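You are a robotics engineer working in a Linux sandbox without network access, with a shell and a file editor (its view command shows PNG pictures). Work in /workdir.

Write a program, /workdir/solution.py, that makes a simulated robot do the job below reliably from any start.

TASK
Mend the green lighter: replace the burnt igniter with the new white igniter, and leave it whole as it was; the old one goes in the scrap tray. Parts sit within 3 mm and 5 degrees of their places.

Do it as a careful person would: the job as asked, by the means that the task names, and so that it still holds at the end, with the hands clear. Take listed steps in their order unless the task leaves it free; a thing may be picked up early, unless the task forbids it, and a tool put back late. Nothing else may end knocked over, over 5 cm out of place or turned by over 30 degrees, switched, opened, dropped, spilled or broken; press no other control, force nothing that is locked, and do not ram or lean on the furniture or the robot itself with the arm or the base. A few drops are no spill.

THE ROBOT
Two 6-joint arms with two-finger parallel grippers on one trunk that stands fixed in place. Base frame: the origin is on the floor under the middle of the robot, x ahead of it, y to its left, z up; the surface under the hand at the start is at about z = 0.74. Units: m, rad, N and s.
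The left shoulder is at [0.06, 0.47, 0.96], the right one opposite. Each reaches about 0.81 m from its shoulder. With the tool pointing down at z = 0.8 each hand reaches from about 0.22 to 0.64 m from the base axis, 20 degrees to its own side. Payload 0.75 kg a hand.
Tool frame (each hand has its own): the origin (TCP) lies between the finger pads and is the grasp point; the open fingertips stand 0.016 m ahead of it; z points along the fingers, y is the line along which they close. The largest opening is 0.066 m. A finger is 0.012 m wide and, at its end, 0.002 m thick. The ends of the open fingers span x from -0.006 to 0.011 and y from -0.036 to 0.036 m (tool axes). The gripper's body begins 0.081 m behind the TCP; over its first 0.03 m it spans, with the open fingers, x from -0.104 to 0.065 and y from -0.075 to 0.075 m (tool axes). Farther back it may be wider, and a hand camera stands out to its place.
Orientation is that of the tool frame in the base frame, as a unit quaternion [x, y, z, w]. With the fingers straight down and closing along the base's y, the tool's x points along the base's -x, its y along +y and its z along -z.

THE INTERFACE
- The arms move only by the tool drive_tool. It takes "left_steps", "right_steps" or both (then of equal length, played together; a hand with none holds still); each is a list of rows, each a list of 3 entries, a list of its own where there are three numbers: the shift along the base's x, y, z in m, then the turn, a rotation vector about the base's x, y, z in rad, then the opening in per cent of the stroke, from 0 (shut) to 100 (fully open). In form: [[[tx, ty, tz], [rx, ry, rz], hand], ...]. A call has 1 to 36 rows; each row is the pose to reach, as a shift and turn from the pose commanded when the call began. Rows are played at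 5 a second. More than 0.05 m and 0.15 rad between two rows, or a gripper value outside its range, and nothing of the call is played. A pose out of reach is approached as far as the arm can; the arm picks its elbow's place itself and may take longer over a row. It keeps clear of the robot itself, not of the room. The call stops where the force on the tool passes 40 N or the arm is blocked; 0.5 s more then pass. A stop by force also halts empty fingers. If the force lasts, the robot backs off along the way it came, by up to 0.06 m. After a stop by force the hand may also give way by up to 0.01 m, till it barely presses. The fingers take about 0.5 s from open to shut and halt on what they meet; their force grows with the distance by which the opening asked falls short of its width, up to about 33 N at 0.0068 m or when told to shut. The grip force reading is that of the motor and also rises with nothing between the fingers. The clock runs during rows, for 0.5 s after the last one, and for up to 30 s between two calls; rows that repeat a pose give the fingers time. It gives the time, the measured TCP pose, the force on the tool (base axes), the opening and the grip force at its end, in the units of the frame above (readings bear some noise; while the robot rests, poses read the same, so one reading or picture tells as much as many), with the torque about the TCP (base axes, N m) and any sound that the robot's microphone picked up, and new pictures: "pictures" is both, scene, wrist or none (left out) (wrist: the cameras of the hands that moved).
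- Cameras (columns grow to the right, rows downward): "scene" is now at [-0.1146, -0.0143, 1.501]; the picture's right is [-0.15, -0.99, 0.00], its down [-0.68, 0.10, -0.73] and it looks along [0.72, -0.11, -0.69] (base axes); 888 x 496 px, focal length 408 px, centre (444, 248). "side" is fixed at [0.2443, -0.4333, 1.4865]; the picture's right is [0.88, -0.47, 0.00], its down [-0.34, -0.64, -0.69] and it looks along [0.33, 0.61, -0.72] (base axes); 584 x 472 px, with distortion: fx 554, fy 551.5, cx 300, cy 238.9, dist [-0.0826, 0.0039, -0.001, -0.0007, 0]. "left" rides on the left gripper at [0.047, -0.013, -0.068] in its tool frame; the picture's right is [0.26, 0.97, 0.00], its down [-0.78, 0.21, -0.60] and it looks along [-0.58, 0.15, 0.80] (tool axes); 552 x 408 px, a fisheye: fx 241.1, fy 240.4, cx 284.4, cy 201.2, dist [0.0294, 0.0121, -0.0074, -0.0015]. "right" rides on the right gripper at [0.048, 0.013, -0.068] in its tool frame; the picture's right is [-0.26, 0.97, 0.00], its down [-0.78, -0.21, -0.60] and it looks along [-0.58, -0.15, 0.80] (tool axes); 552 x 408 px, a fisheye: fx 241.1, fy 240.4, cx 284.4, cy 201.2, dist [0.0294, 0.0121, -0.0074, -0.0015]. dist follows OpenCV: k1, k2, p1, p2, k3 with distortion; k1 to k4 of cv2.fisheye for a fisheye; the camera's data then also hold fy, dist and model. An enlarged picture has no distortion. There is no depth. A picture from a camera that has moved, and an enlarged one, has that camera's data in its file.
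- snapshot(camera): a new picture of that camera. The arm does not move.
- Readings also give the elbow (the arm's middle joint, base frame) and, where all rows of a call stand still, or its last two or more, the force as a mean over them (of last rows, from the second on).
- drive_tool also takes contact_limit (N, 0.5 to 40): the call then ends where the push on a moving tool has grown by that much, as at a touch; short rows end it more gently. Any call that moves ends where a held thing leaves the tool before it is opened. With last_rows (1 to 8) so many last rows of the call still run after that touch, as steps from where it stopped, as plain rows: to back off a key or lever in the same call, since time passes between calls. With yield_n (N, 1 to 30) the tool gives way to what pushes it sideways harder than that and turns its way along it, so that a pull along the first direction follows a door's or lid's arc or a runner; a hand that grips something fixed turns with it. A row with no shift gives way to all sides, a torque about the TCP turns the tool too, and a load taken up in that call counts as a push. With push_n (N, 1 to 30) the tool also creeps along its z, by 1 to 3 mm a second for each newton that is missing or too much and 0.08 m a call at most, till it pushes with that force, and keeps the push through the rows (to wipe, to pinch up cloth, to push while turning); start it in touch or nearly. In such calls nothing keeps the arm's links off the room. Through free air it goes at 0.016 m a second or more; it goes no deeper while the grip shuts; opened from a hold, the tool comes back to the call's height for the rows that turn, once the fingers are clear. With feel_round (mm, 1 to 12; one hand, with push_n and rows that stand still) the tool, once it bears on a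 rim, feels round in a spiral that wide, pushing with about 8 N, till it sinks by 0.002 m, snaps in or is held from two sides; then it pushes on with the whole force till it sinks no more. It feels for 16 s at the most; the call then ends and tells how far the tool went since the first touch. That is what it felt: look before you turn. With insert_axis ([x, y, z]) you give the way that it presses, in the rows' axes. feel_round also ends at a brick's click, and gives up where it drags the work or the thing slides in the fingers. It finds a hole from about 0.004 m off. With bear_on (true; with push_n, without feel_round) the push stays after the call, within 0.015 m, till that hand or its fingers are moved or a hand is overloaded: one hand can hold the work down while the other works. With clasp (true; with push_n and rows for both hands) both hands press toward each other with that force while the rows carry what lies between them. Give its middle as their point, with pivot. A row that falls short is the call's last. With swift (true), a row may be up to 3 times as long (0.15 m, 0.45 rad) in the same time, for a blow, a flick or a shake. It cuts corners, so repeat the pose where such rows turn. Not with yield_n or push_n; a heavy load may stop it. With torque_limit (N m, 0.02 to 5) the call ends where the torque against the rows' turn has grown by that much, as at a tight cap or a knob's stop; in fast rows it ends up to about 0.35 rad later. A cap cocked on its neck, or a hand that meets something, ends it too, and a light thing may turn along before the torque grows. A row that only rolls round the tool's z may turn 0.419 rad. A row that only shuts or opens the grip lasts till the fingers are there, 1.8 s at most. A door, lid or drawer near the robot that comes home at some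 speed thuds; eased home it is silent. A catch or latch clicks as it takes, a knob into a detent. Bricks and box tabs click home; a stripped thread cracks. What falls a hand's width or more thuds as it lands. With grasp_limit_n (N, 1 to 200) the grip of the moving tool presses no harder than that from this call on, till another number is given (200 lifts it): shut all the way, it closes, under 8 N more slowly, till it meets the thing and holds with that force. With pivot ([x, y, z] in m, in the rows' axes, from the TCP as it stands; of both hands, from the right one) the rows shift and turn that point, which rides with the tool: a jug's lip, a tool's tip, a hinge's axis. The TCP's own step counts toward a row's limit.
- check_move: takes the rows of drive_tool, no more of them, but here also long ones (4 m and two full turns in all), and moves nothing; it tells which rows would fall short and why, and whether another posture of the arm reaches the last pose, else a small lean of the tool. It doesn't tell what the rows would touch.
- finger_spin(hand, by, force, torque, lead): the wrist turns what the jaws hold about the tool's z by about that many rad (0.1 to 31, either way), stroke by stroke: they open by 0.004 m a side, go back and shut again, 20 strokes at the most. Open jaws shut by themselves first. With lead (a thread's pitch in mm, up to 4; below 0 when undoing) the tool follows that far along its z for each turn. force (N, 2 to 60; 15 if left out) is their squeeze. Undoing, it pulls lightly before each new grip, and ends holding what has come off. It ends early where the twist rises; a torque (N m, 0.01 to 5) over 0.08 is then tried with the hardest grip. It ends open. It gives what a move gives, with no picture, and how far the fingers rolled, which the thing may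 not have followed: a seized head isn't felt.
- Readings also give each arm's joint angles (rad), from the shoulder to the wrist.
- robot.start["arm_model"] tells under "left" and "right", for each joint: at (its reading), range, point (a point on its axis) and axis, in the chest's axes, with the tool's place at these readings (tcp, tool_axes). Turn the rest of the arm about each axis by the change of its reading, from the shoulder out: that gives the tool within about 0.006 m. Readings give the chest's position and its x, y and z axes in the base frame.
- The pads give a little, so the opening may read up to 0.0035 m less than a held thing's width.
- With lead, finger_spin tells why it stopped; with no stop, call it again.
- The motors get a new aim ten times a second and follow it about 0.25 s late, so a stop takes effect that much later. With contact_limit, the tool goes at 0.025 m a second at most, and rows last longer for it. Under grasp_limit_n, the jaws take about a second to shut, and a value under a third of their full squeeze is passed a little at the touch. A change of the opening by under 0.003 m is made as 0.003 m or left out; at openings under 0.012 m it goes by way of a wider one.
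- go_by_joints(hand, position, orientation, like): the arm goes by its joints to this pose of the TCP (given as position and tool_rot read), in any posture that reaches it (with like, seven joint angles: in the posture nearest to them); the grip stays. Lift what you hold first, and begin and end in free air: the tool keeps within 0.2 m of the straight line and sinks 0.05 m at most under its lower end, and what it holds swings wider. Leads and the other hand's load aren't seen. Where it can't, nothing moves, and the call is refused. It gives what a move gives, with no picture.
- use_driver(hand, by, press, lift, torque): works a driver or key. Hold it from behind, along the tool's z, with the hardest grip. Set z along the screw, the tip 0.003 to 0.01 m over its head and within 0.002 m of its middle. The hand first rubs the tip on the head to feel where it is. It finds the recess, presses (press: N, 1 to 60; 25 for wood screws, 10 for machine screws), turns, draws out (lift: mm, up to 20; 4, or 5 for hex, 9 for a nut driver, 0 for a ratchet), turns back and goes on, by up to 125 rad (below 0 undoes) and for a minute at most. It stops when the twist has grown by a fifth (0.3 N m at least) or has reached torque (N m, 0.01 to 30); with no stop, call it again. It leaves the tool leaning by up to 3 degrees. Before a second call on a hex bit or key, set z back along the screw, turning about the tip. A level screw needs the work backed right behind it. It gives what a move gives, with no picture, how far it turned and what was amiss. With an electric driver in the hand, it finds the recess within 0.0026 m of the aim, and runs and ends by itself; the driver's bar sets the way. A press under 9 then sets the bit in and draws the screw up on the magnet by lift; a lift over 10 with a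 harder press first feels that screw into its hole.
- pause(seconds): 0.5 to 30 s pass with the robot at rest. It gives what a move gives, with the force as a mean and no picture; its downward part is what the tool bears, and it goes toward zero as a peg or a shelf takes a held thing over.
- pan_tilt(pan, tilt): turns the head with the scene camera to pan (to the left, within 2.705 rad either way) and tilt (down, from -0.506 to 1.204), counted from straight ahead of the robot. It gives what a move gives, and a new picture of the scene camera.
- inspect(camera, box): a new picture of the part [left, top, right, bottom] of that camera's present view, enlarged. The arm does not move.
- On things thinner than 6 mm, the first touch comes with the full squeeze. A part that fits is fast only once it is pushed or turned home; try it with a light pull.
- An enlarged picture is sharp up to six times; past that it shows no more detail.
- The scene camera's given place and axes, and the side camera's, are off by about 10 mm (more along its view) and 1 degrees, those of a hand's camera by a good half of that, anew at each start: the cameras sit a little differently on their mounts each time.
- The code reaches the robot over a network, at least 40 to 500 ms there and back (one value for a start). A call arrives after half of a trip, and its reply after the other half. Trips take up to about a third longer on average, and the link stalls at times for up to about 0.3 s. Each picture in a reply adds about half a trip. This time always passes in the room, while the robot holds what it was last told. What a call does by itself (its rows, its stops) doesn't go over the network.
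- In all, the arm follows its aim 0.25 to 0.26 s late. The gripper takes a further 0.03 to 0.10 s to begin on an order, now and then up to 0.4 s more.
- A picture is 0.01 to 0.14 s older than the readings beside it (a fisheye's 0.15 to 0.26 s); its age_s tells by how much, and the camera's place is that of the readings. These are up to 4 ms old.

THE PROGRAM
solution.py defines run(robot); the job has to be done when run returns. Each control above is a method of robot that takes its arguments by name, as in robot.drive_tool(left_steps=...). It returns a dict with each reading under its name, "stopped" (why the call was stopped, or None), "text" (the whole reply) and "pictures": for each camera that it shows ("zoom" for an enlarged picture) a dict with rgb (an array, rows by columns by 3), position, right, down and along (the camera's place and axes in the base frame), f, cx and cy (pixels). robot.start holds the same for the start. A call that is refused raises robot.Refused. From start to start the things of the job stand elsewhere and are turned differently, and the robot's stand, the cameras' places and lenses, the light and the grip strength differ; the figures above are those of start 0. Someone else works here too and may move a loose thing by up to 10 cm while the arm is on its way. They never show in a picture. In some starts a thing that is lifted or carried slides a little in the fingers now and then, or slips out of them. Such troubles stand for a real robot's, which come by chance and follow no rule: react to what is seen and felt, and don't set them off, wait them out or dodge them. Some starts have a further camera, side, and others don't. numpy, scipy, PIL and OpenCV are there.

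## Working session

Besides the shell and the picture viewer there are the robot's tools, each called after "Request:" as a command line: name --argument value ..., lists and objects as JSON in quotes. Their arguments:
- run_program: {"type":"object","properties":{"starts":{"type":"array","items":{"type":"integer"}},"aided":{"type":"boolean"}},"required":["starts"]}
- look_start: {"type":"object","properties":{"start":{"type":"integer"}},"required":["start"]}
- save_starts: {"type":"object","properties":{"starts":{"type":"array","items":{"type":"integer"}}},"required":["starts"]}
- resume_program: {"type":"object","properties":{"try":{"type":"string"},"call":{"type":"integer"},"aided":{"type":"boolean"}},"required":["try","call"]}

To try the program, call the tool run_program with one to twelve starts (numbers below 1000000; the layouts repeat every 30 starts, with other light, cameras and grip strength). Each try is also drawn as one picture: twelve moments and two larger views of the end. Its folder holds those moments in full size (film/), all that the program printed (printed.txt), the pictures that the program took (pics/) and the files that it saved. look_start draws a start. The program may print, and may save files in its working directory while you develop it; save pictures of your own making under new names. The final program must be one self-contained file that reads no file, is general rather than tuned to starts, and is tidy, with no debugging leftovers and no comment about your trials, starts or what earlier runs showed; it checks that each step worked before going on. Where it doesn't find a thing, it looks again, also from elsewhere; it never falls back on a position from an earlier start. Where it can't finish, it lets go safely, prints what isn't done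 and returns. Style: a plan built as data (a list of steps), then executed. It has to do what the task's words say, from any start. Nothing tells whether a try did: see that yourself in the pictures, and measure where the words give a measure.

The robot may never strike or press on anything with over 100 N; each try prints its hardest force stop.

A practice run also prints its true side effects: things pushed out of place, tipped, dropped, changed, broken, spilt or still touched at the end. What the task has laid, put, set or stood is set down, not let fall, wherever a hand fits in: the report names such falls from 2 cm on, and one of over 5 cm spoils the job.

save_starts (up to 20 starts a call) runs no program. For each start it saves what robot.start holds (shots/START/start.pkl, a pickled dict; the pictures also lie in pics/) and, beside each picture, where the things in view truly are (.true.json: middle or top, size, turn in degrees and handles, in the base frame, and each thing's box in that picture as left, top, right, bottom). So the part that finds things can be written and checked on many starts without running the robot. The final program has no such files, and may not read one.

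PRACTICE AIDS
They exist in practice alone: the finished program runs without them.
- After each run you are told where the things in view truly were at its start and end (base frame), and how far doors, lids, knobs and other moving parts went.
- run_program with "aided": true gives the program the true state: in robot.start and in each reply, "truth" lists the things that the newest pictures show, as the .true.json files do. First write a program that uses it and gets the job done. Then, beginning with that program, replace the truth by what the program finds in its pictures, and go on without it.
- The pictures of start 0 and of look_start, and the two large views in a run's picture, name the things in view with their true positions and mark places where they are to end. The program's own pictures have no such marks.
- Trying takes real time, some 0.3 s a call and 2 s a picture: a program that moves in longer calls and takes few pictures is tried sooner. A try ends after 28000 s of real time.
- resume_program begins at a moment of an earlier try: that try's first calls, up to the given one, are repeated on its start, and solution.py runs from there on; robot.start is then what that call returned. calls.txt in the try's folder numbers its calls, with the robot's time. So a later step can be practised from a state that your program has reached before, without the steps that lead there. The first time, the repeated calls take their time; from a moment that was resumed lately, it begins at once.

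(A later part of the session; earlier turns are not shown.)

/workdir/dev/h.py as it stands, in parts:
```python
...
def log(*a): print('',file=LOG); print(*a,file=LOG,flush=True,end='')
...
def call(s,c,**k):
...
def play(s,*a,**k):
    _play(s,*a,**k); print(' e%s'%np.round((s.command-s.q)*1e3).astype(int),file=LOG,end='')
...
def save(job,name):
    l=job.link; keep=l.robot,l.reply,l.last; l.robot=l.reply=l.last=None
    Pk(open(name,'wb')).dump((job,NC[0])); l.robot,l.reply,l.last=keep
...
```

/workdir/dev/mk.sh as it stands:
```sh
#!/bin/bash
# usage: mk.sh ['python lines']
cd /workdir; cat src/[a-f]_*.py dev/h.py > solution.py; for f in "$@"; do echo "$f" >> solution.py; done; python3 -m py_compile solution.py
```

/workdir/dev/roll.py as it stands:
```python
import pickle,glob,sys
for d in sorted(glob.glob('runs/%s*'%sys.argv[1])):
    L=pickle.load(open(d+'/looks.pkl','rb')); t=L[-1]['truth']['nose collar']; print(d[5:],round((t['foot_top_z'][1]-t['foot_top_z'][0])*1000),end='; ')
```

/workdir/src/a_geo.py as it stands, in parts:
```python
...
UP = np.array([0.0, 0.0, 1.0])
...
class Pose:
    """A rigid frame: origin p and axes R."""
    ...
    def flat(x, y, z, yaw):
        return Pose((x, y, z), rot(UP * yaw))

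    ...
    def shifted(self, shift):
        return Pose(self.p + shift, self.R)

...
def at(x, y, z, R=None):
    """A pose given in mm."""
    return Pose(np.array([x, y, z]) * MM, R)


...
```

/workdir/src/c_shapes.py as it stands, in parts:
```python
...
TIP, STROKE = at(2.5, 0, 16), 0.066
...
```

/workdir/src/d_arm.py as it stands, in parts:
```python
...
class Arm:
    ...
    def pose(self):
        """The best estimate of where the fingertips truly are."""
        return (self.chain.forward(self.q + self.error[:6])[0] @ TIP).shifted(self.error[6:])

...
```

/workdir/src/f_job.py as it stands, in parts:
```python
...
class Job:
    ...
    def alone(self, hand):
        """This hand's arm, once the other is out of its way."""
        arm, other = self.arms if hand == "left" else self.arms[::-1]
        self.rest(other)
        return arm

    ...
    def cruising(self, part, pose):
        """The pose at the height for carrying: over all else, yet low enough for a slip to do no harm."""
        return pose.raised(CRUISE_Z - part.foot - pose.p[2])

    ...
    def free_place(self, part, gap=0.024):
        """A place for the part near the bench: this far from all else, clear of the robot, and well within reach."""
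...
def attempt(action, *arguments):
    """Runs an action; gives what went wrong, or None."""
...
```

```bash
cd /workdir && grep -v '^  #' runs/095_start96/log.txt | cut -c1-190 | head -70; grep ' T \[' runs/095_start96/log.txt | cut -c1-200
```

```text
=== 8 fit the trigger (call 328)
    fit[0] #330 R board r11 ok 1.00 n51 chi0 d[0.1 -0.2 -0.1 -0.0 -0.0 -0.0] tipd[0.0 0.1 0.0] 
    seek trigger 0.84 [383.9 -106.3 734.0][0.0 0.0 -20.0]
    fit[1] #330 R trigger r4 ok 0.99 n136 chi1 d[0.1 -1.1 4.6 -1.0 0.1 -0.9] tipd[-0.0 0.0 -0.3] [384.1 -107.4 738.3][-1.0 -0.1 -20.9]
    fit[2] #332 R trigger r4 ok 1.00 n138 chi0 d[-0.3 0.7 -1.2 0.2 0.2 -0.5] tipd[0.1 -0.1 0.4] [383.9 -106.8 737.5][-0.8 0.1 -21.3]
    fit[3] #332 R board r6 ok 1.00 n35 chi1 d[0.6 -0.8 0.7 0.0 -0.1 -0.1] tipd[-0.1 0.5 -0.4] 
    fit[4] #334 R trigger r4 ok 1.00 n138 chi1 d[0.3 0.1 -1.1 -0.0 -0.2 0.2] tipd[0.1 0.2 0.8] [384.1 -106.0 736.9][-0.8 -0.1 -21.1]
    fit[5] #334 R board r6 ok 1.00 n27 chi0 d[0.5 -0.0 0.4 0.0 -0.0 -0.0] tipd[-0.5 -0.0 -0.2] 
    fit[6] #338 R trigger r4 ok 1.00 n137 chi1 d[0.2 0.3 -0.7 -0.1 0.0 0.1] tipd[0.1 0.2 0.8] [383.9 -105.5 736.7][-0.9 -0.0 -20.9]
    fit[7] #338 R board r6 ok 1.00 n21 chi1 d[0.4 0.2 0.4 0.0 -0.0 0.0] tipd[-0.5 -0.1 -0.2] 
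    fit[8] #342 R trigger r4 ok 1.00 n138 chi0 d[-0.1 0.1 0.0 -0.0 0.1 -0.0] tipd[0.0 0.0 0.0] [383.2 -105.5 736.6][-0.9 0.0 -21.0]
    fit[9] #342 R board r6 ok 1.00 n21 chi0 d[-0.0 0.1 0.1 -0.0 -0.0 0.0] tipd[-0.1 -0.0 -0.1] 
    fit[10] #344 R trigger(held) r4 ok 1.00 n98 chi0 d[-0.2 -0.1 -0.0 -0.1 -0.1 0.2] tipd[0.0 0.0 0.0] [382.9 -105.5 736.5][-0.9 -0.1 -20.9]
    fit[11] #344 R board r6 ok 1.00 n22 chi0 d[-0.1 0.1 0.0 -0.0 -0.0 0.0] tipd[-0.0 -0.0 -0.0] 
   TRUTH gas tank [365 67 752] y-93 t0 | white ign [376 22 755] y-92 t0 | red trigg [362 -311 747] y88 t0 | green cas [372 210 746] y-90 t0 | nose coll [355 -164 752] y1 t90 | burnt ign [488
!!! TROUBLE the trigger lay upside down
=== 8 fit the trigger (call 374)
    fit[12] #376 R board r11 NO 0.00 n0 chi0 d[0.0 0.0 -0.0 -0.0 0.0 0.0] tipd[0.0 0.0 0.0] 
    seek trigger 0.84 [364.9 -281.4 734.0][0.0 0.0 176.7]
    fit[13] #376 R trigger r4 ok 0.99 n151 chi1 d[-2.8 -0.6 2.6 -0.7 5.2 1.2] tipd[0.6 -0.0 -0.3] [363.0 -282.1 736.3][7.9 1.3 177.8]
    fit[14] #378 R trigger r4 ok 0.88 n118 chi2 d[3.1 1.2 -1.1 0.9 -2.5 -0.1] tipd[-1.3 -0.3 0.4] [364.7 -281.3 735.6][4.3 -0.2 177.8]
    fit[15] #378 R board r6 ok 1.00 n16 chi0 d[-0.8 0.2 -0.5 -0.0 0.0 0.1] tipd[0.1 0.1 0.1] 
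    fit[16] #380 R trigger r4 ok 0.89 n135 chi1 d[0.6 -0.4 -0.2 -0.5 -1.8 0.0] tipd[-0.1 0.1 -0.1] [365.4 -281.5 735.5][1.5 0.4 177.7]
    fit[17] #380 R board r6 ok 1.00 n17 chi0 d[0.1 0.2 0.5 0.0 -0.0 0.0] tipd[-0.2 -0.1 -0.3] 
    fit[18] #384 R trigger r4 ok 0.97 n147 chi0 d[0.4 0.1 -0.1 0.4 -0.5 0.0] tipd[-0.0 -0.0 0.1] [365.6 -281.5 735.2][0.8 -0.2 177.7]
    fit[19] #384 R board r6 NO 1.00 n8 chi0 d[0.0 0.0 0.0 0.0 0.0 -0.0] tipd[0.0 0.0 0.0] 
    fit[20] #386 R trigger(held) r4 ok 0.91 n105 chi2 d[1.5 0.7 0.5 0.1 0.2 -0.3] tipd[0.0 0.0 0.0] [367.1 -280.8 735.7][1.1 -0.2 177.4]
    fit[21] #386 R board r6 NO 1.00 n7 chi1 d[0.0 0.0 0.0 -0.0 0.0 -0.0] tipd[0.0 0.0 0.0] 
    fit[22] #393 R board r11 ok 1.00 n22 chi0 d[0.0 -0.3 -0.2 0.0 0.1 -0.2] tipd[0.3 -0.2 0.1] 
    seek lighter 0.81 [368.9 -40.2 740.0][0.0 0.0 -1.2]
    fit[23] #393 R lighter r4 ok 0.99 n113 chi1 d[-1.4 0.7 1.4 0.0 0.1 -1.0] tipd[0.4 -0.1 -1.4] [368.0 -39.6 740.0][-0.0 0.0 -2.3]
    fit[24] #395 R trigger(held) r4 ok 1.00 n116 chi0 d[0.1 0.2 0.6 0.4 -0.1 -0.0] tipd[0.0 0.0 0.0] [370.0 -40.5 779.6][0.3 -0.3 -2.2]
    fit[25] #395 R lighter r4 ok 0.99 n119 chi0 d[-0.1 0.0 0.0 -0.0 0.0 0.0] tipd[-0.0 0.0 0.0] [367.9 -39.5 740.0][-0.0 0.0 -2.2]
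    fit[26] #395 R board r6 ok 1.00 n23 chi0 d[-0.2 -0.1 -0.2 -0.0 0.0 -0.0] tipd[0.2 0.0 0.0] 
    fit[27] #397 R trigger(held) r4 ok 1.00 n116 chi0 d[0.1 0.0 0.2 -0.1 -0.2 -0.1] tipd[0.0 0.0 0.0] [366.9 -40.1 757.0][-0.1 -0.4 -2.5]
    fit[28] #397 R lighter r4 ok 0.99 n107 chi0 d[0.2 -0.3 -0.0 -0.0 0.0 -0.0] tipd[-0.0 0.1 0.0] [368.2 -39.8 740.0][-0.0 0.0 -2.2]
    fit[29] #397 R board r6 ok 1.00 n20 chi1 d[0.3 0.1 0.1 0.0 -0.0 0.0] tipd[-0.3 -0.0 -0.1] 
    fit[30] #402 R trigger(held) r4 ok 1.00 n115 chi0 d[-0.2 -0.4 0.5 -1.1 0.4 0.1] tipd[0.0 0.0 0.0] [369.2 -39.1 742.4][-0.9 -0.1 -2.4]
    fit[31] #402 R lighter r4 ok 0.99 n109 chi0 d[0.6 0.2 0.2 -0.0 -0.0 0.0] tipd[-0.0 -0.0 -0.2] [368.5 -39.6 740.0][-0.0 0.0 -2.2]
    fit[32] #402 R board r6 ok 1.00 n17 chi0 d[0.2 0.1 0.1 0.0 -0.0 0.0] tipd[-0.3 -0.0 -0.0] 
   SEAT [0.7 0.8 1.7] [0.6 0.5 2.1][-0.9 -0.1 -0.2]
   TRUTH gas tank [365 68 752] y-93 t0 | white ign [376 23 755] y-92 t0 | red trigg [371 -16 754] y-92 t1 | green cas [372 210 746] y-90 t0 | nose coll [355 -164 752] y1 t90 | burnt ign [488
    fit[33] #406 R lighter r4 ok 0.99 n155 chi0 d[-0.4 -0.2 -0.1 -0.1 0.1 0.1] tipd[0.0 0.1 0.2] [367.9 -39.6 740.0][-0.0 0.0 -2.2]
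    fit[34] #406 R trigger r4 ok 1.00 n152 chi1 d[-0.1 0.5 0.4 -0.0 -0.0 -0.3] tipd[-0.0 -0.1 -0.3] [368.1 -39.1 740.1][0.0 0.0 -2.5]
   TRUTH gas tank [365 68 752] y-93 t0 | white ign [376 23 755] y-92 t0 | red trigg [371 -16 753] y-92 t0 | green cas [372 210 746] y-90 t0 | nose coll [355 -164 752] y1 t90 | burnt ign [488
   off [0.2 0.5 0.2][0.0 0.0 -0.4]
  #348 t471 R n5 tip[392.2 -150.3 801.4] F[6 5 -6] w29.7  e[-17 2 3 91 23 -113] T [392 -158 796] y-103 t177 miss [6.1 4.1 6.9 1.2 -1.5 -0.8] 
  #351 t474 R n5 tip[380.6 -227.7 799.5] F[6 3 -6] w29.7  e[-21 9 -1 37 24 -66] T [381 -237 795] y-96 t177 miss [2.7 5.0 5.2 1.3 -1.3 -0.0] 
  #354 t476 R n5 tip[367.5 -308.8 795.5] F[0 1 2] w29.7  e[-19 48 -9 14 17 -51] T [369 -321 786] y-89 t179 miss [-2.4 2.3 1.2 0.9 0.2 -0.3] 
  #357 t481 R n16 tip[362.8 -317.0 793.1] F[-5 -6 3] w29.7  e[-7 25 -19 14 -14 6] T [361 -330 795] y11 t89 miss [-4.7 -8.1 -2.4 -2.4 3.8 0.7] 
  #360 t483 R n3 tip[360.9 -318.2 765.3] F[-5 -5 4] w29.7  e[-8 21 -21 13 -23 3] T [359 -331 767] y15 t89 miss [-1.8 -1.2 -0.7 -0.5 0.2 -0.2] 
  #363 t484 R n2 tip[360.7 -316.4 760.2] F[-5 -3 7] w29.7  e[-12 29 -20 12 -24 2] T [358 -330 763] y57 t84 miss [-0.3 1.8 2.3 0.1 -0.3 0.1] touch
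  #366 t488 R n5 tip[360.8 -316.1 760.0] F[-1 -1 0] w65.7  e[-12 28 -20 12 -23 0] T [362 -311 747] y88 t0
  #369 t490 R n2 tip[361.8 -316.1 772.9] F[5 6 -7] w65.7  e[-10 -9 -10 13 -12 1] T [362 -311 747] y88 t0 miss [1.1 0.0 0.9 0.3 -0.1 0.1] touch
  #372 t492 R n2 tip[362.1 -315.5 794.1] F[7 6 -6] w65.7  e[-6 -11 -6 19 -15 -2] T [362 -311 747] y88 t0 miss [1.3 0.7 1.1 0.3 -0.3 0.0] 
```

```bash
cd /workdir && cp -r src old/src_095 && bash dev/mk.sh && tail -2 solution.py
```

```text
    for a in j.arms: a.read(); a.restart()
    part=getattr(j,name); j.lay(part,at(x,y,0)); part.fallen=True; j.let_go(j.right,12)
```

Request:
run_program --starts '[99,100,101,102,103,104]' --aided true

```text
start 99: the program ran to its end; ended at 418 s after 383 calls; force stops 0; side effects: none; picture: runs/096_start99/film.png
truly, at the start (base frame, m): white igniter middle [0.485, 0.284, 0.757], turned -90.0 degrees; red trigger middle [0.575, 0.171, 0.764], turned -90.0 degrees; green case cover middle [0.572, 0.202, 0.771], turned -90.0 degrees; nose collar middle [0.565, 0.116, 0.764], turned 88.0 degrees; scrap tray top [0.485, -0.135, 0.755], turned -90.0 degrees; green lighter middle [0.572, 0.146, 0.76], turned -90.0 degrees; scrap tray middle [0.485, -0.135, 0.762], turned -90.0 degrees; gas lighter board middle [0.555, 0.12, 0.745], turned -90.0 degrees; gas lighter leaflet middle [0.812, 0.134, 0.873], turned -90.0 degrees
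truly, at the end (base frame, m): white igniter middle [0.579, 0.208, 0.766], turned -90.0 degrees; red trigger middle [0.576, 0.17, 0.764], turned -90.0 degrees; green case cover middle [0.573, 0.2, 0.771], turned -90.0 degrees; nose collar middle [0.566, 0.114, 0.764], turned 179.0 degrees; burnt igniter middle [0.483, -0.132, 0.761], turned -89.0 degrees; scrap tray top [0.485, -0.135, 0.755], turned -90.0 degrees; scrap tray middle [0.485, -0.135, 0.762], turned -90.0 degrees; green lighter middle [0.573, 0.144, 0.76], turned -90.0 degrees; gas lighter board middle [0.555, 0.12, 0.745], turned -90.0 degrees
MENDED
0@0 1@12 2@38 f12 3@87 f6 4@118 5@130 6@157 7@190 8@225 9@256 f4 10@302 f10 11@355 12@382 cpu 22

start 100: the program ran to its end; ended at 524 s after 470 calls; force stops 0; side effects: none; picture: runs/096_start100/film.png
truly, at the start (base frame, m): white igniter middle [0.485, 0.284, 0.757], turned -90.0 degrees; red trigger middle [0.575, 0.171, 0.764], turned -90.0 degrees; green case cover middle [0.572, 0.202, 0.771], turned -90.0 degrees; nose collar middle [0.565, 0.116, 0.764], turned 88.0 degrees; scrap tray top [0.485, -0.135, 0.755], turned -90.0 degrees; scrap tray middle [0.485, -0.135, 0.762], turned -90.0 degrees; green lighter middle [0.572, 0.146, 0.76], turned -90.0 degrees; gas lighter board middle [0.555, 0.12, 0.745], turned -90.0 degrees
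truly, at the end (base frame, m): white igniter middle [0.579, 0.207, 0.766], turned -90.0 degrees; red trigger middle [0.576, 0.169, 0.764], turned -91.0 degrees; green case cover middle [0.573, 0.199, 0.771], turned -90.0 degrees; nose collar middle [0.566, 0.113, 0.764], turned 179.0 degrees; burnt igniter middle [0.485, -0.132, 0.761], turned -91.0 degrees; scrap tray top [0.485, -0.135, 0.755], turned -90.0 degrees; scrap tray middle [0.485, -0.135, 0.762], turned -90.0 degrees; green lighter middle [0.573, 0.143, 0.76], turned -90.0 degrees; gas lighter board middle [0.555, 0.12, 0.745], turned -90.0 degrees
TROUBLE 3 call 137 a move was stopped: stopped in row 3 (right hand): the held thing left the tool; the commanded pose is now the measured one
MENDED
0@0 1@12 2@46 f24 3@103 f12 4@151 5@176 6@203 7@236 8@267 9@300 f18 10@373 f22 11@442 12@469 cpu 25

start 101: the program ran to its end; ended at 490 s after 449 calls; force stops 0; side effects: none; picture: runs/096_start101/film.png
truly, at the start (base frame, m): white igniter middle [0.485, 0.284, 0.757], turned -90.0 degrees; red trigger middle [0.575, 0.171, 0.764], turned -90.0 degrees; green case cover middle [0.572, 0.202, 0.771], turned -90.0 degrees; nose collar middle [0.565, 0.116, 0.764], turned 88.0 degrees; scrap tray top [0.485, -0.135, 0.755], turned -90.0 degrees; scrap tray middle [0.485, -0.135, 0.762], turned -90.0 degrees; gas lighter board middle [0.555, 0.12, 0.745], turned -90.0 degrees; green lighter middle [0.572, 0.146, 0.76], turned -90.0 degrees
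truly, at the end (base frame, m): white igniter middle [0.579, 0.21, 0.766], turned -90.0 degrees; red trigger middle [0.575, 0.171, 0.764], turned -90.0 degrees; green case cover middle [0.573, 0.202, 0.771], turned -90.0 degrees; nose collar middle [0.566, 0.116, 0.764], turned 180.0 degrees; burnt igniter middle [0.485, -0.133, 0.761], turned -89.0 degrees; scrap tray top [0.485, -0.135, 0.755], turned -90.0 degrees; scrap tray middle [0.485, -0.135, 0.762], turned -90.0 degrees; green lighter middle [0.573, 0.146, 0.76], turned -90.0 degrees; gas lighter board middle [0.555, 0.12, 0.745], turned -90.0 degrees
TROUBLE 9 call 288 the cover isn't where it should be
MENDED
0@0 1@12 2@38 f20 3@99 f10 4@134 5@146 6@173 7@206 8@243 9@279 f10 10@363 f14 11@420 12@448 cpu 24

start 102: the program ran to its end; ended at 569 s after 464 calls; force stops 0; side effects: none; picture: runs/096_start102/film.png
truly, at the start (base frame, m): white igniter middle [0.485, 0.285, 0.757], turned -90.0 degrees; red trigger middle [0.574, 0.172, 0.764], turned -90.0 degrees; green case cover middle [0.572, 0.202, 0.771], turned -90.0 degrees; nose collar middle [0.565, 0.116, 0.764], turned 88.0 degrees; scrap tray top [0.485, -0.135, 0.755], turned -90.0 degrees; scrap tray middle [0.485, -0.135, 0.762], turned -90.0 degrees; green lighter middle [0.572, 0.146, 0.76], turned -90.0 degrees; gas lighter board middle [0.555, 0.12, 0.745], turned -90.0 degrees
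truly, at the end (base frame, m): white igniter middle [0.579, 0.21, 0.766], turned -90.0 degrees; red trigger middle [0.576, 0.172, 0.764], turned -90.0 degrees; green case cover middle [0.573, 0.202, 0.771], turned -90.0 degrees; nose collar middle [0.566, 0.116, 0.764], turned 179.0 degrees; burnt igniter middle [0.486, -0.133, 0.761], turned -89.0 degrees; scrap tray top [0.485, -0.135, 0.755], turned -90.0 degrees; scrap tray middle [0.485, -0.135, 0.762], turned -90.0 degrees; green lighter middle [0.573, 0.146, 0.76], turned -90.0 degrees; gas lighter board middle [0.555, 0.12, 0.745], turned -90.0 degrees
MENDED
0@0 1@12 2@38 f20 3@99 f10 4@134 5@149 6@176 7@214 8@265 9@305 f16 10@368 f24 11@435 12@463 cpu 24

start 103: the program ran to its end; ended at 472 s after 396 calls; force stops 0; side effects: none; picture: runs/096_start103/film.png
truly, at the start (base frame, m): white igniter middle [0.485, 0.284, 0.757], turned -90.0 degrees; red trigger middle [0.575, 0.171, 0.764], turned -90.0 degrees; green case cover middle [0.572, 0.202, 0.771], turned -90.0 degrees; nose collar middle [0.565, 0.116, 0.764], turned 88.0 degrees; scrap tray top [0.485, -0.135, 0.755], turned -90.0 degrees; scrap tray middle [0.485, -0.135, 0.762], turned -90.0 degrees; gas lighter board middle [0.555, 0.12, 0.745], turned -90.0 degrees; green lighter middle [0.572, 0.146, 0.76], turned -90.0 degrees
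truly, at the end (base frame, m): white igniter middle [0.581, 0.208, 0.766], turned -90.0 degrees; red trigger middle [0.577, 0.169, 0.764], turned -89.0 degrees; green case cover middle [0.575, 0.199, 0.771], turned -90.0 degrees; nose collar middle [0.568, 0.113, 0.764], turned 179.0 degrees; burnt igniter middle [0.486, -0.132, 0.761], turned -90.0 degrees; scrap tray top [0.485, -0.135, 0.755], turned -90.0 degrees; scrap tray middle [0.485, -0.135, 0.762], turned -90.0 degrees; green lighter middle [0.575, 0.143, 0.76], turned -90.0 degrees; gas lighter board middle [0.555, 0.12, 0.745], turned -90.0 degrees
MENDED
0@0 1@12 2@38 f20 3@91 f12 4@132 5@143 6@170 7@199 8@230 9@265 f16 10@311 f14 11@368 12@395 cpu 22

start 104: the program ran to its end; ended at 437 s after 398 calls; force stops 0; side effects: none; picture: runs/096_start104/film.png
truly, at the start (base frame, m): white igniter middle [0.485, 0.284, 0.757], turned -90.0 degrees; red trigger middle [0.575, 0.171, 0.764], turned -90.0 degrees; green case cover middle [0.572, 0.202, 0.771], turned -90.0 degrees; nose collar middle [0.565, 0.116, 0.764], turned 88.0 degrees; scrap tray top [0.485, -0.135, 0.755], turned -90.0 degrees; scrap tray middle [0.485, -0.135, 0.762], turned -90.0 degrees; gas lighter board middle [0.555, 0.12, 0.745], turned -90.0 degrees; green lighter middle [0.572, 0.146, 0.76], turned -90.0 degrees
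truly, at the end (base frame, m): white igniter middle [0.578, 0.21, 0.766], turned -90.0 degrees; red trigger middle [0.574, 0.172, 0.764], turned -89.0 degrees; green case cover middle [0.572, 0.202, 0.771], turned -90.0 degrees; nose collar middle [0.565, 0.116, 0.764], turned 179.0 degrees; burnt igniter middle [0.483, -0.135, 0.761], turned -90.0 degrees; scrap tray top [0.485, -0.135, 0.755], turned -90.0 degrees; scrap tray middle [0.485, -0.135, 0.762], turned -90.0 degrees; green lighter middle [0.572, 0.146, 0.76], turned -90.0 degrees; gas lighter board middle [0.555, 0.12, 0.745], turned -90.0 degrees
MENDED
0@0 1@12 2@42 f20 3@95 f6 4@138 5@151 6@178 7@208 8@239 9@269 f4 10@311 f16 11@370 12@397 cpu 22
```

```bash
cd /workdir; awk '/=== 3/,/=== 4/' runs/096_start100/log.txt | cut -c1-200 | sed -n 25,80p; echo; awk '/=== 9/,/=== 10/' runs/096_start101/log.txt | cut -c1-200 | head -50; python3 dev/roll.py 096
```

```text
  #120 t140 R n2 tip[355.3 -85.8 776.0] F[-7 -6 3] w4.8  e[-15 27 -13 78 -12 -86] miss [0.4 0.5 -1.0 -0.1 -0.2 -0.1] 
  #121 t141 R n2 tip[355.9 -86.1 769.0] F[0 0 3] w4.8  e[-13 29 0 77 -16 -82] miss [0.9 0.2 1.0 0.1 -0.1 0.1] 
  #122 t142 R n2 tip[355.2 -85.2 764.3] F[3 1 3] w4.8  e[-10 28 0 76 -11 -86] miss [0.3 1.1 0.3 0.1 -0.1 -0.2] 
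    fit[54] #123 R lighter r4 ok 0.97 n37 chi1 d[0.3 -0.2 0.6 0.0 0.0 0.3] tipd[0.1 -0.0 -0.6] [364.4 -42.9 740.0][-0.0 -0.0 -2.8]
    fit[55] #123 R board r6 ok 1.00 n19 chi0 d[-0.4 0.0 -0.2 -0.0 -0.0 0.0] tipd[0.2 0.1 0.1] 
  #124 t144 R n2 tip[355.6 -85.3 760.2] F[0 -1 5] w5.1  e[-9 34 -1 79 -17 -87] miss [0.0 -0.2 2.3 0.1 -0.0 -0.0] touch
  #125 t144 R n2 tip[356.0 -85.1 759.4] F[2 1 14] w5.1  e[-13 52 1 73 -4 -90]
  #126 t146 R n2 tip[356.1 -85.3 759.1] F[2 2 16] w5.4  e[-12 57 0 65 0 -83]
  #127 t147 L n2 tip[367.4 -22.4 759.6] F[1 -2 -10] w49.6  e[-8 -48 3 50 -24 -54]
  #128 t148 R n2 tip[356.0 -85.7 758.4] F[-2 -4 20] w5.4  e[-12 63 3 69 -1 -92]
  #129 t149 L n2 tip[367.4 -22.1 760.1] F[-4 2 -15] w49.6  e[-9 -54 4 55 -28 -57]
  #130 t150 R n2 tip[356.0 -85.2 758.6] F[-2 -1 22] w5.4  e[-12 71 5 62 0 -83]
  #131 t151 L n2 tip[367.8 -21.6 760.4] F[-2 -1 -16] w49.6  e[-8 -58 2 57 -30 -57]
  #132 t152 R n2 tip[356.3 -85.2 758.6] F[3 2 29] w5.4  e[-12 78 6 59 1 -87]
  #133 t153 L n2 tip[368.1 -21.8 760.9] F[2 -4 -17] w49.6  e[-8 -64 2 59 -31 -57]
  #134 t154 R n2 tip[356.4 -85.2 758.7] F[0 0 29] w5.8  e[-11 86 8 60 1 -83]
  #135 t155 L n2 tip[374.1 -28.6 781.4] F[3 -2 -5] w49.6 heard: pop e[-6 -38 5 52 -24 -54]
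  #136 t156 L n2 tip[367.5 -22.6 789.9] F[9 -10 -5] w49.6  e[-4 -40 19 45 -18 -39] miss [0.8 -1.0 0.1 -0.2 -0.3 -0.2] 
  #137 t158 R n3 tip[355.9 -86.9 758.5] F[0 -1 4] w4.8 stopped in row 3 (right hand): the held thing left the tool; the commanded pose is now the measured one
   TRUTH white ign [485 285 757] y-90 t0 | red trigg [370 -22 755] y-94 t2 | green cas [368 8 792] y-94 t2 | nose coll [350 -166 752] y80 t92 | scrap tra [485 -135 762] y-90 t0 | green lig [365 -47 75
   force 12
!!! TROUBLE a move was stopped: stopped in row 3 (right hand): the held thing left the tool; the commanded pose is now the measured one
  #138 t160 R n5 tip[356.1 -86.7 758.6] F[1 0 1] w16.6  e[0 0 0 -2 0 4]
  #139 t161 R n2 tip[354.5 -81.6 764.6] F[4 4 -7] w16.6  e[0 -27 0 -5 4 2] miss [-1.6 5.0 -6.0 1.4 0.2 0.6] touch
  #140 t162 R n3 tip[353.8 -81.9 782.7] F[-1 -2 -9] w16.6  e[0 -38 -11 0 5 -5] miss [-2.2 4.8 -10.3 1.2 0.6 0.6] 
  #141 t163 R n2 tip[358.6 -84.4 798.5] F[5 4 -7] w16.6  e[0 -29 6 2 4 -1] miss [2.5 2.2 5.5 0.5 -0.7 0.3] 
  #142 t166 L n5 tip[372.0 69.8 800.4] F[8 -9 -4] w49.6  e[-4 -15 4 13 -9 -19] miss [2.5 -2.7 10.7 -1.9 -0.8 0.5] 
  #143 t167 L n5 tip[371.3 165.5 793.2] F[8 -5 -4] w49.6  e[-5 -6 1 2 -7 -8] miss [0.4 -1.5 3.4 -0.5 -0.4 -0.1] 
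  #144 t168 L n3 tip[368.1 169.2 756.6] F[0 0 2] w49.6  e[-3 31 -6 -5 -6 -1] miss [-2.8 2.2 -2.2 0.1 0.4 0.1] 
  #145 t170 L n2 tip[369.6 168.2 749.6] F[-6 4 4] w49.6  e[1 33 -17 1 -12 -10] miss [-1.3 1.2 -0.2 0.1 0.4 0.1] 
  #146 t170 L n2 tip[371.0 167.0 744.2] F[-5 4 6] w49.6  e[2 33 -13 6 -17 -17] miss [0.1 -0.0 0.9 0.0 0.3 0.1] touch
  #147 t172 L n2 tip[372.7 165.8 744.2] F[4 0 10] w49.6  e[2 39 -1 -3 -11 -13] miss [1.7 -1.2 3.4 -0.3 -0.1 0.4] touch
  #148 t173 L n5 tip[371.3 167.1 741.5] F[2 0 7] w65.9  e[1 34 -2 5 -10 -18]
  #149 t174 L n2 tip[371.5 167.0 754.8] F[5 -3 -6] w65.9  e[0 -3 -2 5 -6 -5] miss [0.2 -0.1 1.3 0.1 -0.2 -0.4] touch
  #150 t176 L n3 tip[374.8 166.0 795.0] F[-2 0 -5] w65.9  e[-1 -10 -3 1 -15 -1] miss [3.5 -1.1 2.0 -0.1 -0.1 -0.3] 
=== 3 pry the cover off (call 150)
  #151 t179 R n11 tip[334.3 -299.5 908.7] F[7 3 -1] w16.6  e[-2 -18 19 -12 -11 -6] miss [4.3 0.5 8.7 1.1 -0.4 -0.8] 
   TRUTH white ign [485 285 757] y-90 t0 | red trigg [370 -21 753] y-94 t0 | green cas [373 198 746] y-92 t0 | nose coll [350 -166 752] y-9 t90 | scrap tra [485 -135 762] y-90 t0 | green lig [366 -46 
=== 4 put the cover aside (call 151)

=== 9 close the cover (call 279)
  #280 t306 R n14 tip[335.7 -291.6 914.8] F[8 4 -1] w40.8  e[-20 10 13 32 -9 -55] miss [5.7 8.4 14.8 1.9 -2.6 0.2] 
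  #281 t309 L n13 tip[361.0 61.4 821.7] F[-7 7 0] w65.5  e[-7 8 -12 31 0 -31] miss [-4.4 6.5 -20.8 1.9 1.1 -0.2] 
    fit[140] #282 L board r11 ok 1.00 n69 chi0 d[-0.6 0.4 -0.5 -0.0 0.1 0.2] tipd[0.3 0.1 0.1] 
    seek lighter 0.95 [361.3 -44.3 740.0][0.0 0.0 -3.7]
    fit[141] #282 L lighter r4 ok 1.00 n169 chi1 d[-0.8 -1.4 0.5 0.0 0.1 -0.8] tipd[0.1 0.4 -0.5] [360.7 -45.4 740.0][0.0 0.0 -4.5]
  #283 t312 L n9 tip[376.4 243.3 850.0] F[8 -4 -3] w65.5  e[-9 -14 10 37 -1 -45] miss [6.4 -1.5 10.0 -0.6 -1.3 0.6] 
    fit[142] #284 L board r11 ok 1.00 n67 chi0 d[-0.7 -0.1 -0.4 0.0 0.0 -0.1] tipd[0.5 -0.0 0.2] 
    seek cover 0.98 [371.3 145.5 727.0][0.0 0.0 1.2]
    fit[143] #284 L cover r4 ok 0.99 n183 chi1 d[-0.8 0.3 -1.1 0.1 -0.1 -0.9] tipd[0.1 -0.4 0.9] [370.4 145.3 727.0][-0.0 -0.0 0.3]
  #285 t314 L n5 tip[367.0 172.5 788.2] F[-6 4 3] w65.5  e[-2 17 -13 42 -10 -41] miss [-5.1 5.2 -7.3 0.9 1.0 -0.1] 
    fit[144] #286 L cover r4 NO 0.67 n123 chi10 d[0.0 0.0 0.0 0.0 0.0 -0.0] tipd[0.0 0.0 0.0] 
    fit[145] #286 L cover r11 ok 0.99 n183 chi5 d[1.8 9.5 0.0 -0.0 -0.0 0.0] tipd[-0.1 -0.4 -0.0] [372.1 154.5 727.0][-0.0 -0.0 0.3]
    fit[146] #286 L board r6 ok 1.00 n49 chi0 d[-0.0 0.2 -0.0 -0.0 0.0 0.1] tipd[0.1 0.0 -0.0] 
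  #287 t316 L n2 tip[373.8 178.9 769.5] F[3 -1 3] w65.5  e[-5 17 -6 44 -2 -43] miss [-0.1 2.4 -1.9 0.3 -0.1 0.1] 
    fit[147] #288 L cover r4 NO 0.01 n1 chi0 d[0.0 0.0 0.0 0.0 -0.0 -0.0] tipd[0.0 0.0 0.0] 
    fit[148] #288 L cover r11 NO 0.04 n7 chi3 d[0.0 0.0 0.0 0.0 -0.0 -0.0] tipd[0.0 0.0 0.0] 
    fit[149] #288 L cover r24 NO 0.23 n39 chi4 d[0.0 0.0 0.0 0.0 -0.0 -0.0] tipd[0.0 0.0 0.0] 
   TRUTH white ign [365 15 755] y-94 t0 | red trigg [358 -22 753] y-94 t0 | green cas [375 272 746] y-90 t0 | nose coll [337 -166 752] y-4 t90 | scrap tra [485 -135 762] y-90 t0 | green lig [354 -48 7
!!! TROUBLE the cover isn't where it should be
  #289 t317 L n5 tip[373.5 179.3 769.1] F[1 0 4] w65.5  e[-5 17 -7 43 -1 -41]
  #290 t318 L n2 tip[375.1 178.1 784.6] F[6 -4 -6] w65.5  e[-4 -15 -7 30 6 -30] miss [1.6 -1.2 3.5 -0.5 -0.5 0.1] touch
  #291 t319 L n2 tip[374.3 179.3 795.7] F[-1 0 -5] w65.5  e[-5 -14 -19 40 8 -42] miss [0.8 0.0 2.7 -0.1 -0.5 0.2] 
=== 9 close the cover (call 291)
  #292 t321 L n7 tip[362.6 51.5 836.4] F[-7 8 -1] w65.5  e[-7 6 -4 41 -6 -37] miss [-3.2 -2.1 -6.1 0.6 0.6 -0.8] 
    fit[150] #293 L board r11 ok 1.00 n76 chi0 d[0.6 -0.2 0.5 -0.0 -0.1 0.0] tipd[-0.5 0.1 -0.3] 
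    seek lighter 0.94 [361.6 -45.7 740.0][0.0 0.0 -3.7]
    fit[151] #293 L lighter r4 ok 0.99 n183 chi1 d[-0.9 -0.4 0.7 -0.0 0.0 -0.8] tipd[0.2 0.1 -0.6] [361.0 -46.0 740.0][0.0 0.0 -4.4]
  #294 t324 L n10 tip[377.2 252.1 848.2] F[8 -4 -3] w65.5  e[-10 -17 12 40 -1 -43] miss [5.3 -1.8 8.2 -0.6 -1.3 0.5] 
    fit[152] #295 L board r11 ok 1.00 n65 chi0 d[-0.7 0.1 -0.4 0.0 0.1 -0.0] tipd[0.5 -0.1 0.2] 
    seek cover 0.98 [384.5 216.4 727.0][0.0 0.0 1.2]
    fit[153] #295 L cover r4 ok 0.99 n183 chi1 d[-1.5 1.2 -0.4 0.0 -0.0 -1.3] tipd[0.1 -0.3 0.4] [383.1 217.2 727.0][-0.0 -0.0 -0.1]
  #296 t326 L n4 tip[382.3 242.3 791.7] F[-6 3 3] w65.5  e[-2 19 -8 43 -6 -48] miss [-2.6 3.1 -3.8 0.4 0.6 0.4] 
    fit[154] #297 L cover r4 ok 0.99 n183 chi1 d[-0.2 -0.1 -0.5 0.0 -0.0 -0.1] tipd[0.1 -0.1 0.5] [383.0 217.1 727.0][-0.0 -0.0 -0.2]
    fit[155] #297 L board r6 ok 1.00 n54 chi0 d[-0.0 -0.1 -0.0 0.0 -0.0 -0.0] tipd[-0.0 0.0 0.0] 
  #298 t328 L n2 tip[383.7 239.2 772.5] F[-4 3 4] w65.5  e[-7 25 -8 55 -6 -60] miss [-1.1 0.1 1.1 0.3 -0.1 -0.1] 
    fit[156] #299 L cover r4 ok 0.99 n183 chi0 d[0.1 0.2 0.1 0.0 -0.0 0.0] tipd[-0.0 0.1 -0.1] [383.0 217.3 727.0][0.0 -0.0 -0.1]
    fit[157] #299 L board r6 ok 1.00 n51 chi0 d[0.0 0.2 0.1 0.0 -0.0 0.0] tipd[0.0 -0.1 -0.0] 
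  #300 t329 L n2 tip[386.1 237.6 758.3] F[0 0 3] w65.5  e[-15 23 -8 45 7 -53] miss [1.2 -1.6 -0.2 0.0 -0.6 0.1] 
  #301 t330 L n2 tip[385.8 239.8 750.0] F[0 -1 4] w65.5  e[-11 24 -10 36 2 -43] miss [0.9 0.6 0.5 -0.3 -0.2 0.2] 
  #302 t331 L n2 tip[384.4 239.9 744.0] F[-2 2 3] w65.5  e[-7 21 -12 32 5 -42] miss [-0.4 0.7 -1.5 -0.0 0.1 0.3] 
    fit[158] #303 L cover r4 ok 0.99 n183 chi0 d[-0.2 -0.1 0.1 0.0 -0.0 0.0] tipd[0.0 0.1 -0.1] [382.8 217.2 727.0][0.0 -0.0 -0.1]
    fit[159] #303 L board r6 ok 1.00 n32 chi0 d[-0.3 0.1 -0.1 -0.0 0.0 0.0] tipd[0.3 0.0 0.0] 
  #304 t332 L n2 tip[385.5 238.6 758.3] F[-1 1 -6] w65.5  e[-10 -18 -9 38 13 -49] miss [0.5 -0.6 -0.2 0.2 -0.1 0.1] 
  #305 t333 L n2 tip[384.3 239.4 747.2] F[-4 2 4] w65.5  e[-13 16 -8 38 3 -44] miss [-0.7 0.2 -2.3 0.1 0.1 -0.3] 
  #306 t334 L n2 tip[383.9 239.4 744.8] F[-4 1 3] w65.5  e[-14 17 -9 41 1 -47] miss [-1.0 0.1 -0.7 0.1 0.2 -0.1] 
    fit[160] #307 L cover r4 ok 0.99 n183 chi0 d[0.1 -0.2 0.0 0.0 -0.0 -0.0] tipd[-0.0 0.0 -0.0] [383.1 217.1 727.0][0.0 -0.0 -0.1]
    fit[161] #307 L board r6 ok 1.00 n31 chi0 d[0.1 0.1 0.0 -0.0 0.0 0.0] tipd[-0.0 0.0 -0.0] 
  #308 t336 L n5 tip[385.2 240.1 744.6] F[-6 2 4] w49.6  e[-12 17 -8 44 3 -54]
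    fit[162] #309 L cover(held) r4 ok 0.98 n162 chi0 d[0.4 0.8 -0.0 0.0 -0.1 0.1] tipd[0.0 0.0 0.0] [383.5 217.9 727.0][0.0 -0.2 -0.1]
096_start100 24; 096_start101 24; 096_start102 24; 096_start103 24; 096_start104 24; 096_start99 24; 
```

```bash
cd /workdir && cat >> dev/h.py <<'EOF'
def drops(job,hand,name,n,seed=0):
    """test: drop a part again and again on its way between its seat and its place aside"""
    job.link.last=None; arm,part=job.alone(hand),getattr(job,name); rng=np.random.default_rng(int(abs(job.left.q.sum())*1e5)+seed)
    key=[k for k in ('red trigger','green case cover','white igniter','burnt igniter') if {'new':'white','burnt':'burnt'}.get(name,name) in k][0]
    for i in range(n):
        for _ in range(5):
            t=attempt(job.pick,arm,part)
            if not t: break
            print('  trouble',t[:80]); log('!!!',t)
            for _ in range(3):
                if not attempt(job.regroup): break
        else: print('GAVE UP at call',NC[0]); raise SystemExit
        a=job.lighter.pose@part.seat; b={'new':at(485,285,0),'burnt':job.tray.pose}.get(name) or job.free_place(part); s=rng.uniform(0,1)
        goal=job.cruising(part,Pose.flat(*(a.p+(b.p-a.p)*s)[:2],0,a.yaw)).shifted(rng.normal(0,0.004,3))
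        t=attempt(job.carry,arm,goal); w=arm.width
        attempt(lambda:(arm.play([arm.command],min(STROKE,w+0.008),rest=2),arm.play([arm.command],0.0,rest=4)))
        attempt(job.regroup); attempt(job.snapshot,arm); attempt(lambda:job.link.call('snapshot',camera='scene')); t=TRUTH[key]
        print('drop %.2f call %d'%(s,NC[0]),np.round(np.array(t['centre'])*1e3).astype(int),'y%.0f t%.0f'%(t['yaw'],t['tilt'])); save(job,'state%d.pkl'%(50+i))
EOF
bash dev/mk.sh "LAST=5" "_aside=Job.put_aside
def put_aside(s,hand,name):
    if name=='trigger' and not hasattr(s,'dropped'):
        s.dropped=True
        try: drops(s,hand,name,8)
        except SystemExit: return
    _aside(s,hand,name)
PLAN[5]=(PLAN[5][0],put_aside,*PLAN[5][2:])"; python3 -c "import solution"
```

```text
(no output)
```

Request:
run_program --starts '[105,106,107,108,109,120]' --aided true

```text
start 105: the program ran to its end; ended at 463 s after 393 calls; force stops 0; side effects: gl shell was pushed out of place; picture: runs/097_start105/film.png
truly, at the start (base frame, m): white igniter middle [0.485, 0.284, 0.757], turned -90.0 degrees; red trigger middle [0.575, 0.171, 0.764], turned -90.0 degrees; green case cover middle [0.572, 0.202, 0.771], turned -90.0 degrees; nose collar middle [0.565, 0.116, 0.764], turned 88.0 degrees; scrap tray top [0.485, -0.135, 0.755], turned -90.0 degrees; scrap tray middle [0.485, -0.135, 0.762], turned -90.0 degrees; gas lighter board middle [0.555, 0.12, 0.745], turned -90.0 degrees; green lighter middle [0.572, 0.146, 0.76], turned -90.0 degrees
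truly, at the end (base frame, m): gas tank middle [0.311, 0.071, 0.752], turned -94.0 degrees; white igniter middle [0.485, 0.284, 0.757], turned -90.0 degrees; red trigger middle [0.375, -0.218, 0.747], turned -90.0 degrees; green case cover middle [0.372, 0.214, 0.746], turned -90.0 degrees; nose collar middle [0.296, -0.162, 0.752], turned 1.0 degrees; burnt igniter middle [0.32, 0.025, 0.755], turned -94.0 degrees; scrap tray top [0.485, -0.135, 0.755], turned -90.0 degrees; scrap tray middle [0.485, -0.135, 0.762], turned -90.0 degrees; green lighter middle [0.31, -0.038, 0.749], turned -94.0 degrees; gas lighter board middle [0.555, 0.12, 0.745], turned -90.0 degrees
drop 0.58 call 160 [377 -148 747] y-11 t0
drop 0.37 call 187 [375 -105 747] y-80 t0
drop 0.18 call 210 [369 -52 760] y-90 t0
drop 0.24 call 233 [381 -64 748] y-72 t0
drop 0.02 call 277 [312 -13 753] y-94 t0
drop 0.62 call 309 [351 -148 747] y-100 t0
drop 0.00 call 337 [316 -14 757] y-93 t9
drop 0.38 call 360 [339 -95 747] y-88 t0
0@0 1@12 2@39 f14 3@86 f8 4@123 5@135 6@393 cpu 44

start 106: the program ran to its end; ended at 490 s after 303 calls; force stops 0; side effects: gl shell was pushed out of place; picture: runs/097_start106/film.png
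truly, at the start (base frame, m): white igniter middle [0.485, 0.284, 0.757], turned -90.0 degrees; red trigger middle [0.575, 0.171, 0.764], turned -90.0 degrees; green case cover middle [0.572, 0.202, 0.771], turned -90.0 degrees; nose collar middle [0.565, 0.116, 0.764], turned 88.0 degrees; scrap tray top [0.485, -0.135, 0.755], turned -90.0 degrees; scrap tray middle [0.485, -0.135, 0.762], turned -90.0 degrees; gas lighter board middle [0.555, 0.12, 0.745], turned -90.0 degrees; green lighter middle [0.572, 0.146, 0.76], turned -90.0 degrees
truly, at the end (base frame, m): gas tank middle [0.368, 0.069, 0.752], turned -93.0 degrees; white igniter middle [0.485, 0.284, 0.757], turned -90.0 degrees; red trigger middle [0.409, -0.141, 0.763], turned 103.0 degrees; green case cover middle [0.374, 0.204, 0.746], turned -90.0 degrees; nose collar middle [0.352, -0.158, 0.752], turned 8.0 degrees; burnt igniter middle [0.378, 0.024, 0.755], turned -93.0 degrees; scrap tray top [0.485, -0.135, 0.755], turned -90.0 degrees; scrap tray middle [0.485, -0.135, 0.762], turned -90.0 degrees; green lighter middle [0.368, -0.04, 0.749], turned -93.0 degrees; gas lighter board middle [0.555, 0.12, 0.745], turned -90.0 degrees
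drop 0.83 call 171 [359 -216 747] y-108 t0
drop 0.16 call 199 [375 -55 763] y-91 t11
drop 0.68 call 223 [409 -141 763] y103 t75
  trouble the trigger isn't where it should be
  trouble the trigger can't be made out
  trouble the trigger can't be made out
  trouble the trigger can't be made out
  trouble the trigger can't be made out
GAVE UP at call 303
0@0 1@12 2@38 f20 3@99 f10 4@134 5@146 6@303 cpu 192

start 107: the program ran to its end; ended at 674 s after 422 calls; force stops 0; side effects: gl shell was pushed out of place; picture: runs/097_start107/film.png
truly, at the start (base frame, m): white igniter middle [0.485, 0.285, 0.757], turned -90.0 degrees; red trigger middle [0.574, 0.172, 0.764], turned -90.0 degrees; green case cover middle [0.572, 0.202, 0.771], turned -90.0 degrees; nose collar middle [0.565, 0.116, 0.764], turned 88.0 degrees; scrap tray top [0.485, -0.135, 0.755], turned -90.0 degrees; scrap tray middle [0.485, -0.135, 0.762], turned -90.0 degrees; green lighter middle [0.572, 0.146, 0.76], turned -90.0 degrees; gas lighter board middle [0.555, 0.12, 0.745], turned -90.0 degrees
truly, at the end (base frame, m): gas tank middle [0.377, 0.071, 0.752], turned -98.0 degrees; white igniter middle [0.485, 0.285, 0.757], turned -90.0 degrees; red trigger middle [0.373, -0.033, 0.756], turned -151.0 degrees; green case cover middle [0.369, 0.208, 0.746], turned -90.0 degrees; nose collar middle [0.348, -0.129, 0.752], turned -7.0 degrees; burnt igniter middle [0.384, 0.025, 0.755], turned -97.0 degrees; scrap tray top [0.485, -0.135, 0.755], turned -90.0 degrees; green lighter middle [0.369, -0.037, 0.749], turned -98.0 degrees; scrap tray middle [0.485, -0.135, 0.762], turned -90.0 degrees; gas lighter board middle [0.555, 0.12, 0.745],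 turned -90.0 degrees
drop 0.17 call 175 [374 -50 763] y-94 t11
drop 0.84 call 199 [387 -189 747] y-76 t0
drop 0.56 call 222 [404 -131 753] y-59 t165
  trouble the trigger lay upside down
drop 0.05 call 270 [372 -12 756] y-97 t6
drop 0.70 call 294 [380 -154 747] y-99 t180
  trouble the trigger lay upside down
drop 0.07 call 342 [373 -33 756] y-151 t90
  trouble the trigger can't be made out
  trouble the trigger isn't where it should be
  trouble the trigger can't be made out
  trouble the right hand can't reach there
  trouble the trigger isn't where it should be
GAVE UP at call 422
0@0 1@12 2@43 f16 3@100 f6 4@135 5@147 6@422 cpu 195

start 108: the program ran to its end; ended at 500 s after 456 calls; force stops 1, the hardest at 40 N; side effects: gl shell was pushed out of place; picture: runs/097_start108/film.png
truly, at the start (base frame, m): white igniter middle [0.485, 0.284, 0.757], turned -90.0 degrees; red trigger middle [0.575, 0.171, 0.764], turned -90.0 degrees; green case cover middle [0.572, 0.202, 0.771], turned -90.0 degrees; nose collar middle [0.565, 0.116, 0.764], turned 88.0 degrees; scrap tray top [0.485, -0.135, 0.755], turned -90.0 degrees; scrap tray middle [0.485, -0.135, 0.762], turned -90.0 degrees; gas lighter board middle [0.555, 0.12, 0.745], turned -90.0 degrees; green lighter middle [0.572, 0.146, 0.76], turned -90.0 degrees
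truly, at the end (base frame, m): gas tank middle [0.33, 0.065, 0.752], turned -98.0 degrees; white igniter middle [0.485, 0.284, 0.757], turned -90.0 degrees; red trigger middle [0.376, -0.225, 0.747], turned -90.0 degrees; green case cover middle [0.38, 0.197, 0.746], turned -90.0 degrees; nose collar middle [0.303, -0.151, 0.752], turned -8.0 degrees; burnt igniter middle [0.336, 0.019, 0.755], turned -98.0 degrees; scrap tray top [0.485, -0.135, 0.755], turned -90.0 degrees; scrap tray middle [0.485, -0.135, 0.762], turned -90.0 degrees; green lighter middle [0.322, -0.044, 0.749], turned -98.0 degrees; gas lighter board middle [0.555, 0.12, 0.745], turned -90.0 degrees
TROUBLE 3 call 126 the cover doesn't come off
drop 0.68 call 219 [397 -149 747] y-25 t0
drop 0.80 call 254 [391 -154 747] y-66 t0
drop 0.01 call 278 [371 -22 756] y-94 t6
drop 0.30 call 301 [389 -87 747] y-97 t0
drop 0.22 call 336 [386 -98 747] y-75 t0
drop 0.47 call 359 [378 -122 747] y-100 t0
drop 0.77 call 386 [377 -178 747] y-93 t0
drop 0.24 call 410 [390 -85 747] y-84 t0
0@0 1@12 2@42 f12 3@87 f20 f12 4@182 5@194 6@456 cpu 41

start 109: the program ran to its end; ended at 228 s after 187 calls; force stops 0; side effects: gl shell was pushed out of place; picture: runs/097_start109/film.png
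truly, at the start (base frame, m): white igniter middle [0.485, 0.284, 0.757], turned -90.0 degrees; red trigger middle [0.575, 0.171, 0.764], turned -90.0 degrees; green case cover middle [0.572, 0.202, 0.771], turned -90.0 degrees; nose collar middle [0.565, 0.116, 0.764], turned 88.0 degrees; scrap tray top [0.485, -0.135, 0.755], turned -90.0 degrees; green lighter middle [0.572, 0.146, 0.76], turned -90.0 degrees; gas lighter board middle [0.555, 0.12, 0.745], turned -90.0 degrees; scrap tray middle [0.485, -0.135, 0.762], turned -90.0 degrees
truly, at the end (base frame, m): gas tank middle [0.362, 0.066, 0.752], turned -92.0 degrees; white igniter middle [0.485, 0.284, 0.757], turned -90.0 degrees; red trigger middle [0.421, -0.216, 0.757], turned -149.0 degrees; green case cover middle [0.378, 0.212, 0.746], turned -89.0 degrees; nose collar middle [0.354, -0.167, 0.752], turned -6.0 degrees; burnt igniter middle [0.372, 0.021, 0.755], turned -92.0 degrees; scrap tray top [0.485, -0.135, 0.755], turned -90.0 degrees; scrap tray middle [0.485, -0.135, 0.762], turned -90.0 degrees; green lighter middle [0.364, -0.042, 0.749], turned -92.0 degrees; gas lighter board middle [0.555, 0.12, 0.745], turned -90.0 degrees
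drop 0.75 call 161 [421 -216 757] y-149 t131
  trouble the trigger isn't where it should be
  trouble the trigger isn't where it should be
  trouble the trigger isn't where it should be
  trouble the trigger isn't where it should be
  trouble the trigger isn't where it should be
GAVE UP at call 187
0@0 1@12 2@38 f14 3@85 f6 4@124 5@136 6@187 cpu 38

start 120: the program ran to its end; ended at 374 s after 305 calls; force stops 0; side effects: gl shell was pushed out of place; picture: runs/097_start120/film.png
truly, at the start (base frame, m): white igniter middle [0.485, 0.284, 0.757], turned -90.0 degrees; red trigger middle [0.575, 0.171, 0.764], turned -90.0 degrees; green case cover middle [0.572, 0.202, 0.771], turned -90.0 degrees; nose collar middle [0.565, 0.116, 0.764], turned 88.0 degrees; scrap tray top [0.485, -0.135, 0.755], turned -90.0 degrees; scrap tray middle [0.485, -0.135, 0.762], turned -90.0 degrees; green lighter middle [0.572, 0.146, 0.76], turned -90.0 degrees; gas lighter board middle [0.555, 0.12, 0.745], turned -90.0 degrees
truly, at the end (base frame, m): gas tank middle [0.376, 0.071, 0.752], turned -96.0 degrees; white igniter middle [0.485, 0.284, 0.757], turned -90.0 degrees; red trigger middle [0.38, -0.024, 0.753], turned -95.0 degrees; green case cover middle [0.374, 0.213, 0.746], turned -89.0 degrees; nose collar middle [0.354, -0.162, 0.752], turned -11.0 degrees; burnt igniter middle [0.384, 0.026, 0.755], turned -95.0 degrees; scrap tray top [0.485, -0.135, 0.755], turned -90.0 degrees; green lighter middle [0.371, -0.037, 0.749], turned -96.0 degrees; scrap tray middle [0.485, -0.135, 0.762], turned -90.0 degrees; gas lighter board middle [0.555, 0.12, 0.745], turned -90.0 degrees; gas lighter leaflet middle [0.807,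 0.122, 0.873], turned -88.0 degrees
drop 0.72 call 163 [389 -77 747] y29 t180
  trouble the trigger lay upside down
drop 0.80 call 211 [376 -193 747] y-104 t0
drop 0.40 call 234 [373 -106 747] y-98 t0
drop 0.07 call 257 [369 -30 753] y-97 t26
  trouble the trigger isn't where it should be
  trouble the trigger isn't where it should be
  trouble the trigger isn't where it should be
  trouble the trigger isn't between the jaws
  trouble the trigger isn't where it should be
GAVE UP at call 305
0@0 1@12 2@38 f12 3@95 f6 4@126 5@138 6@305 cpu 50
```

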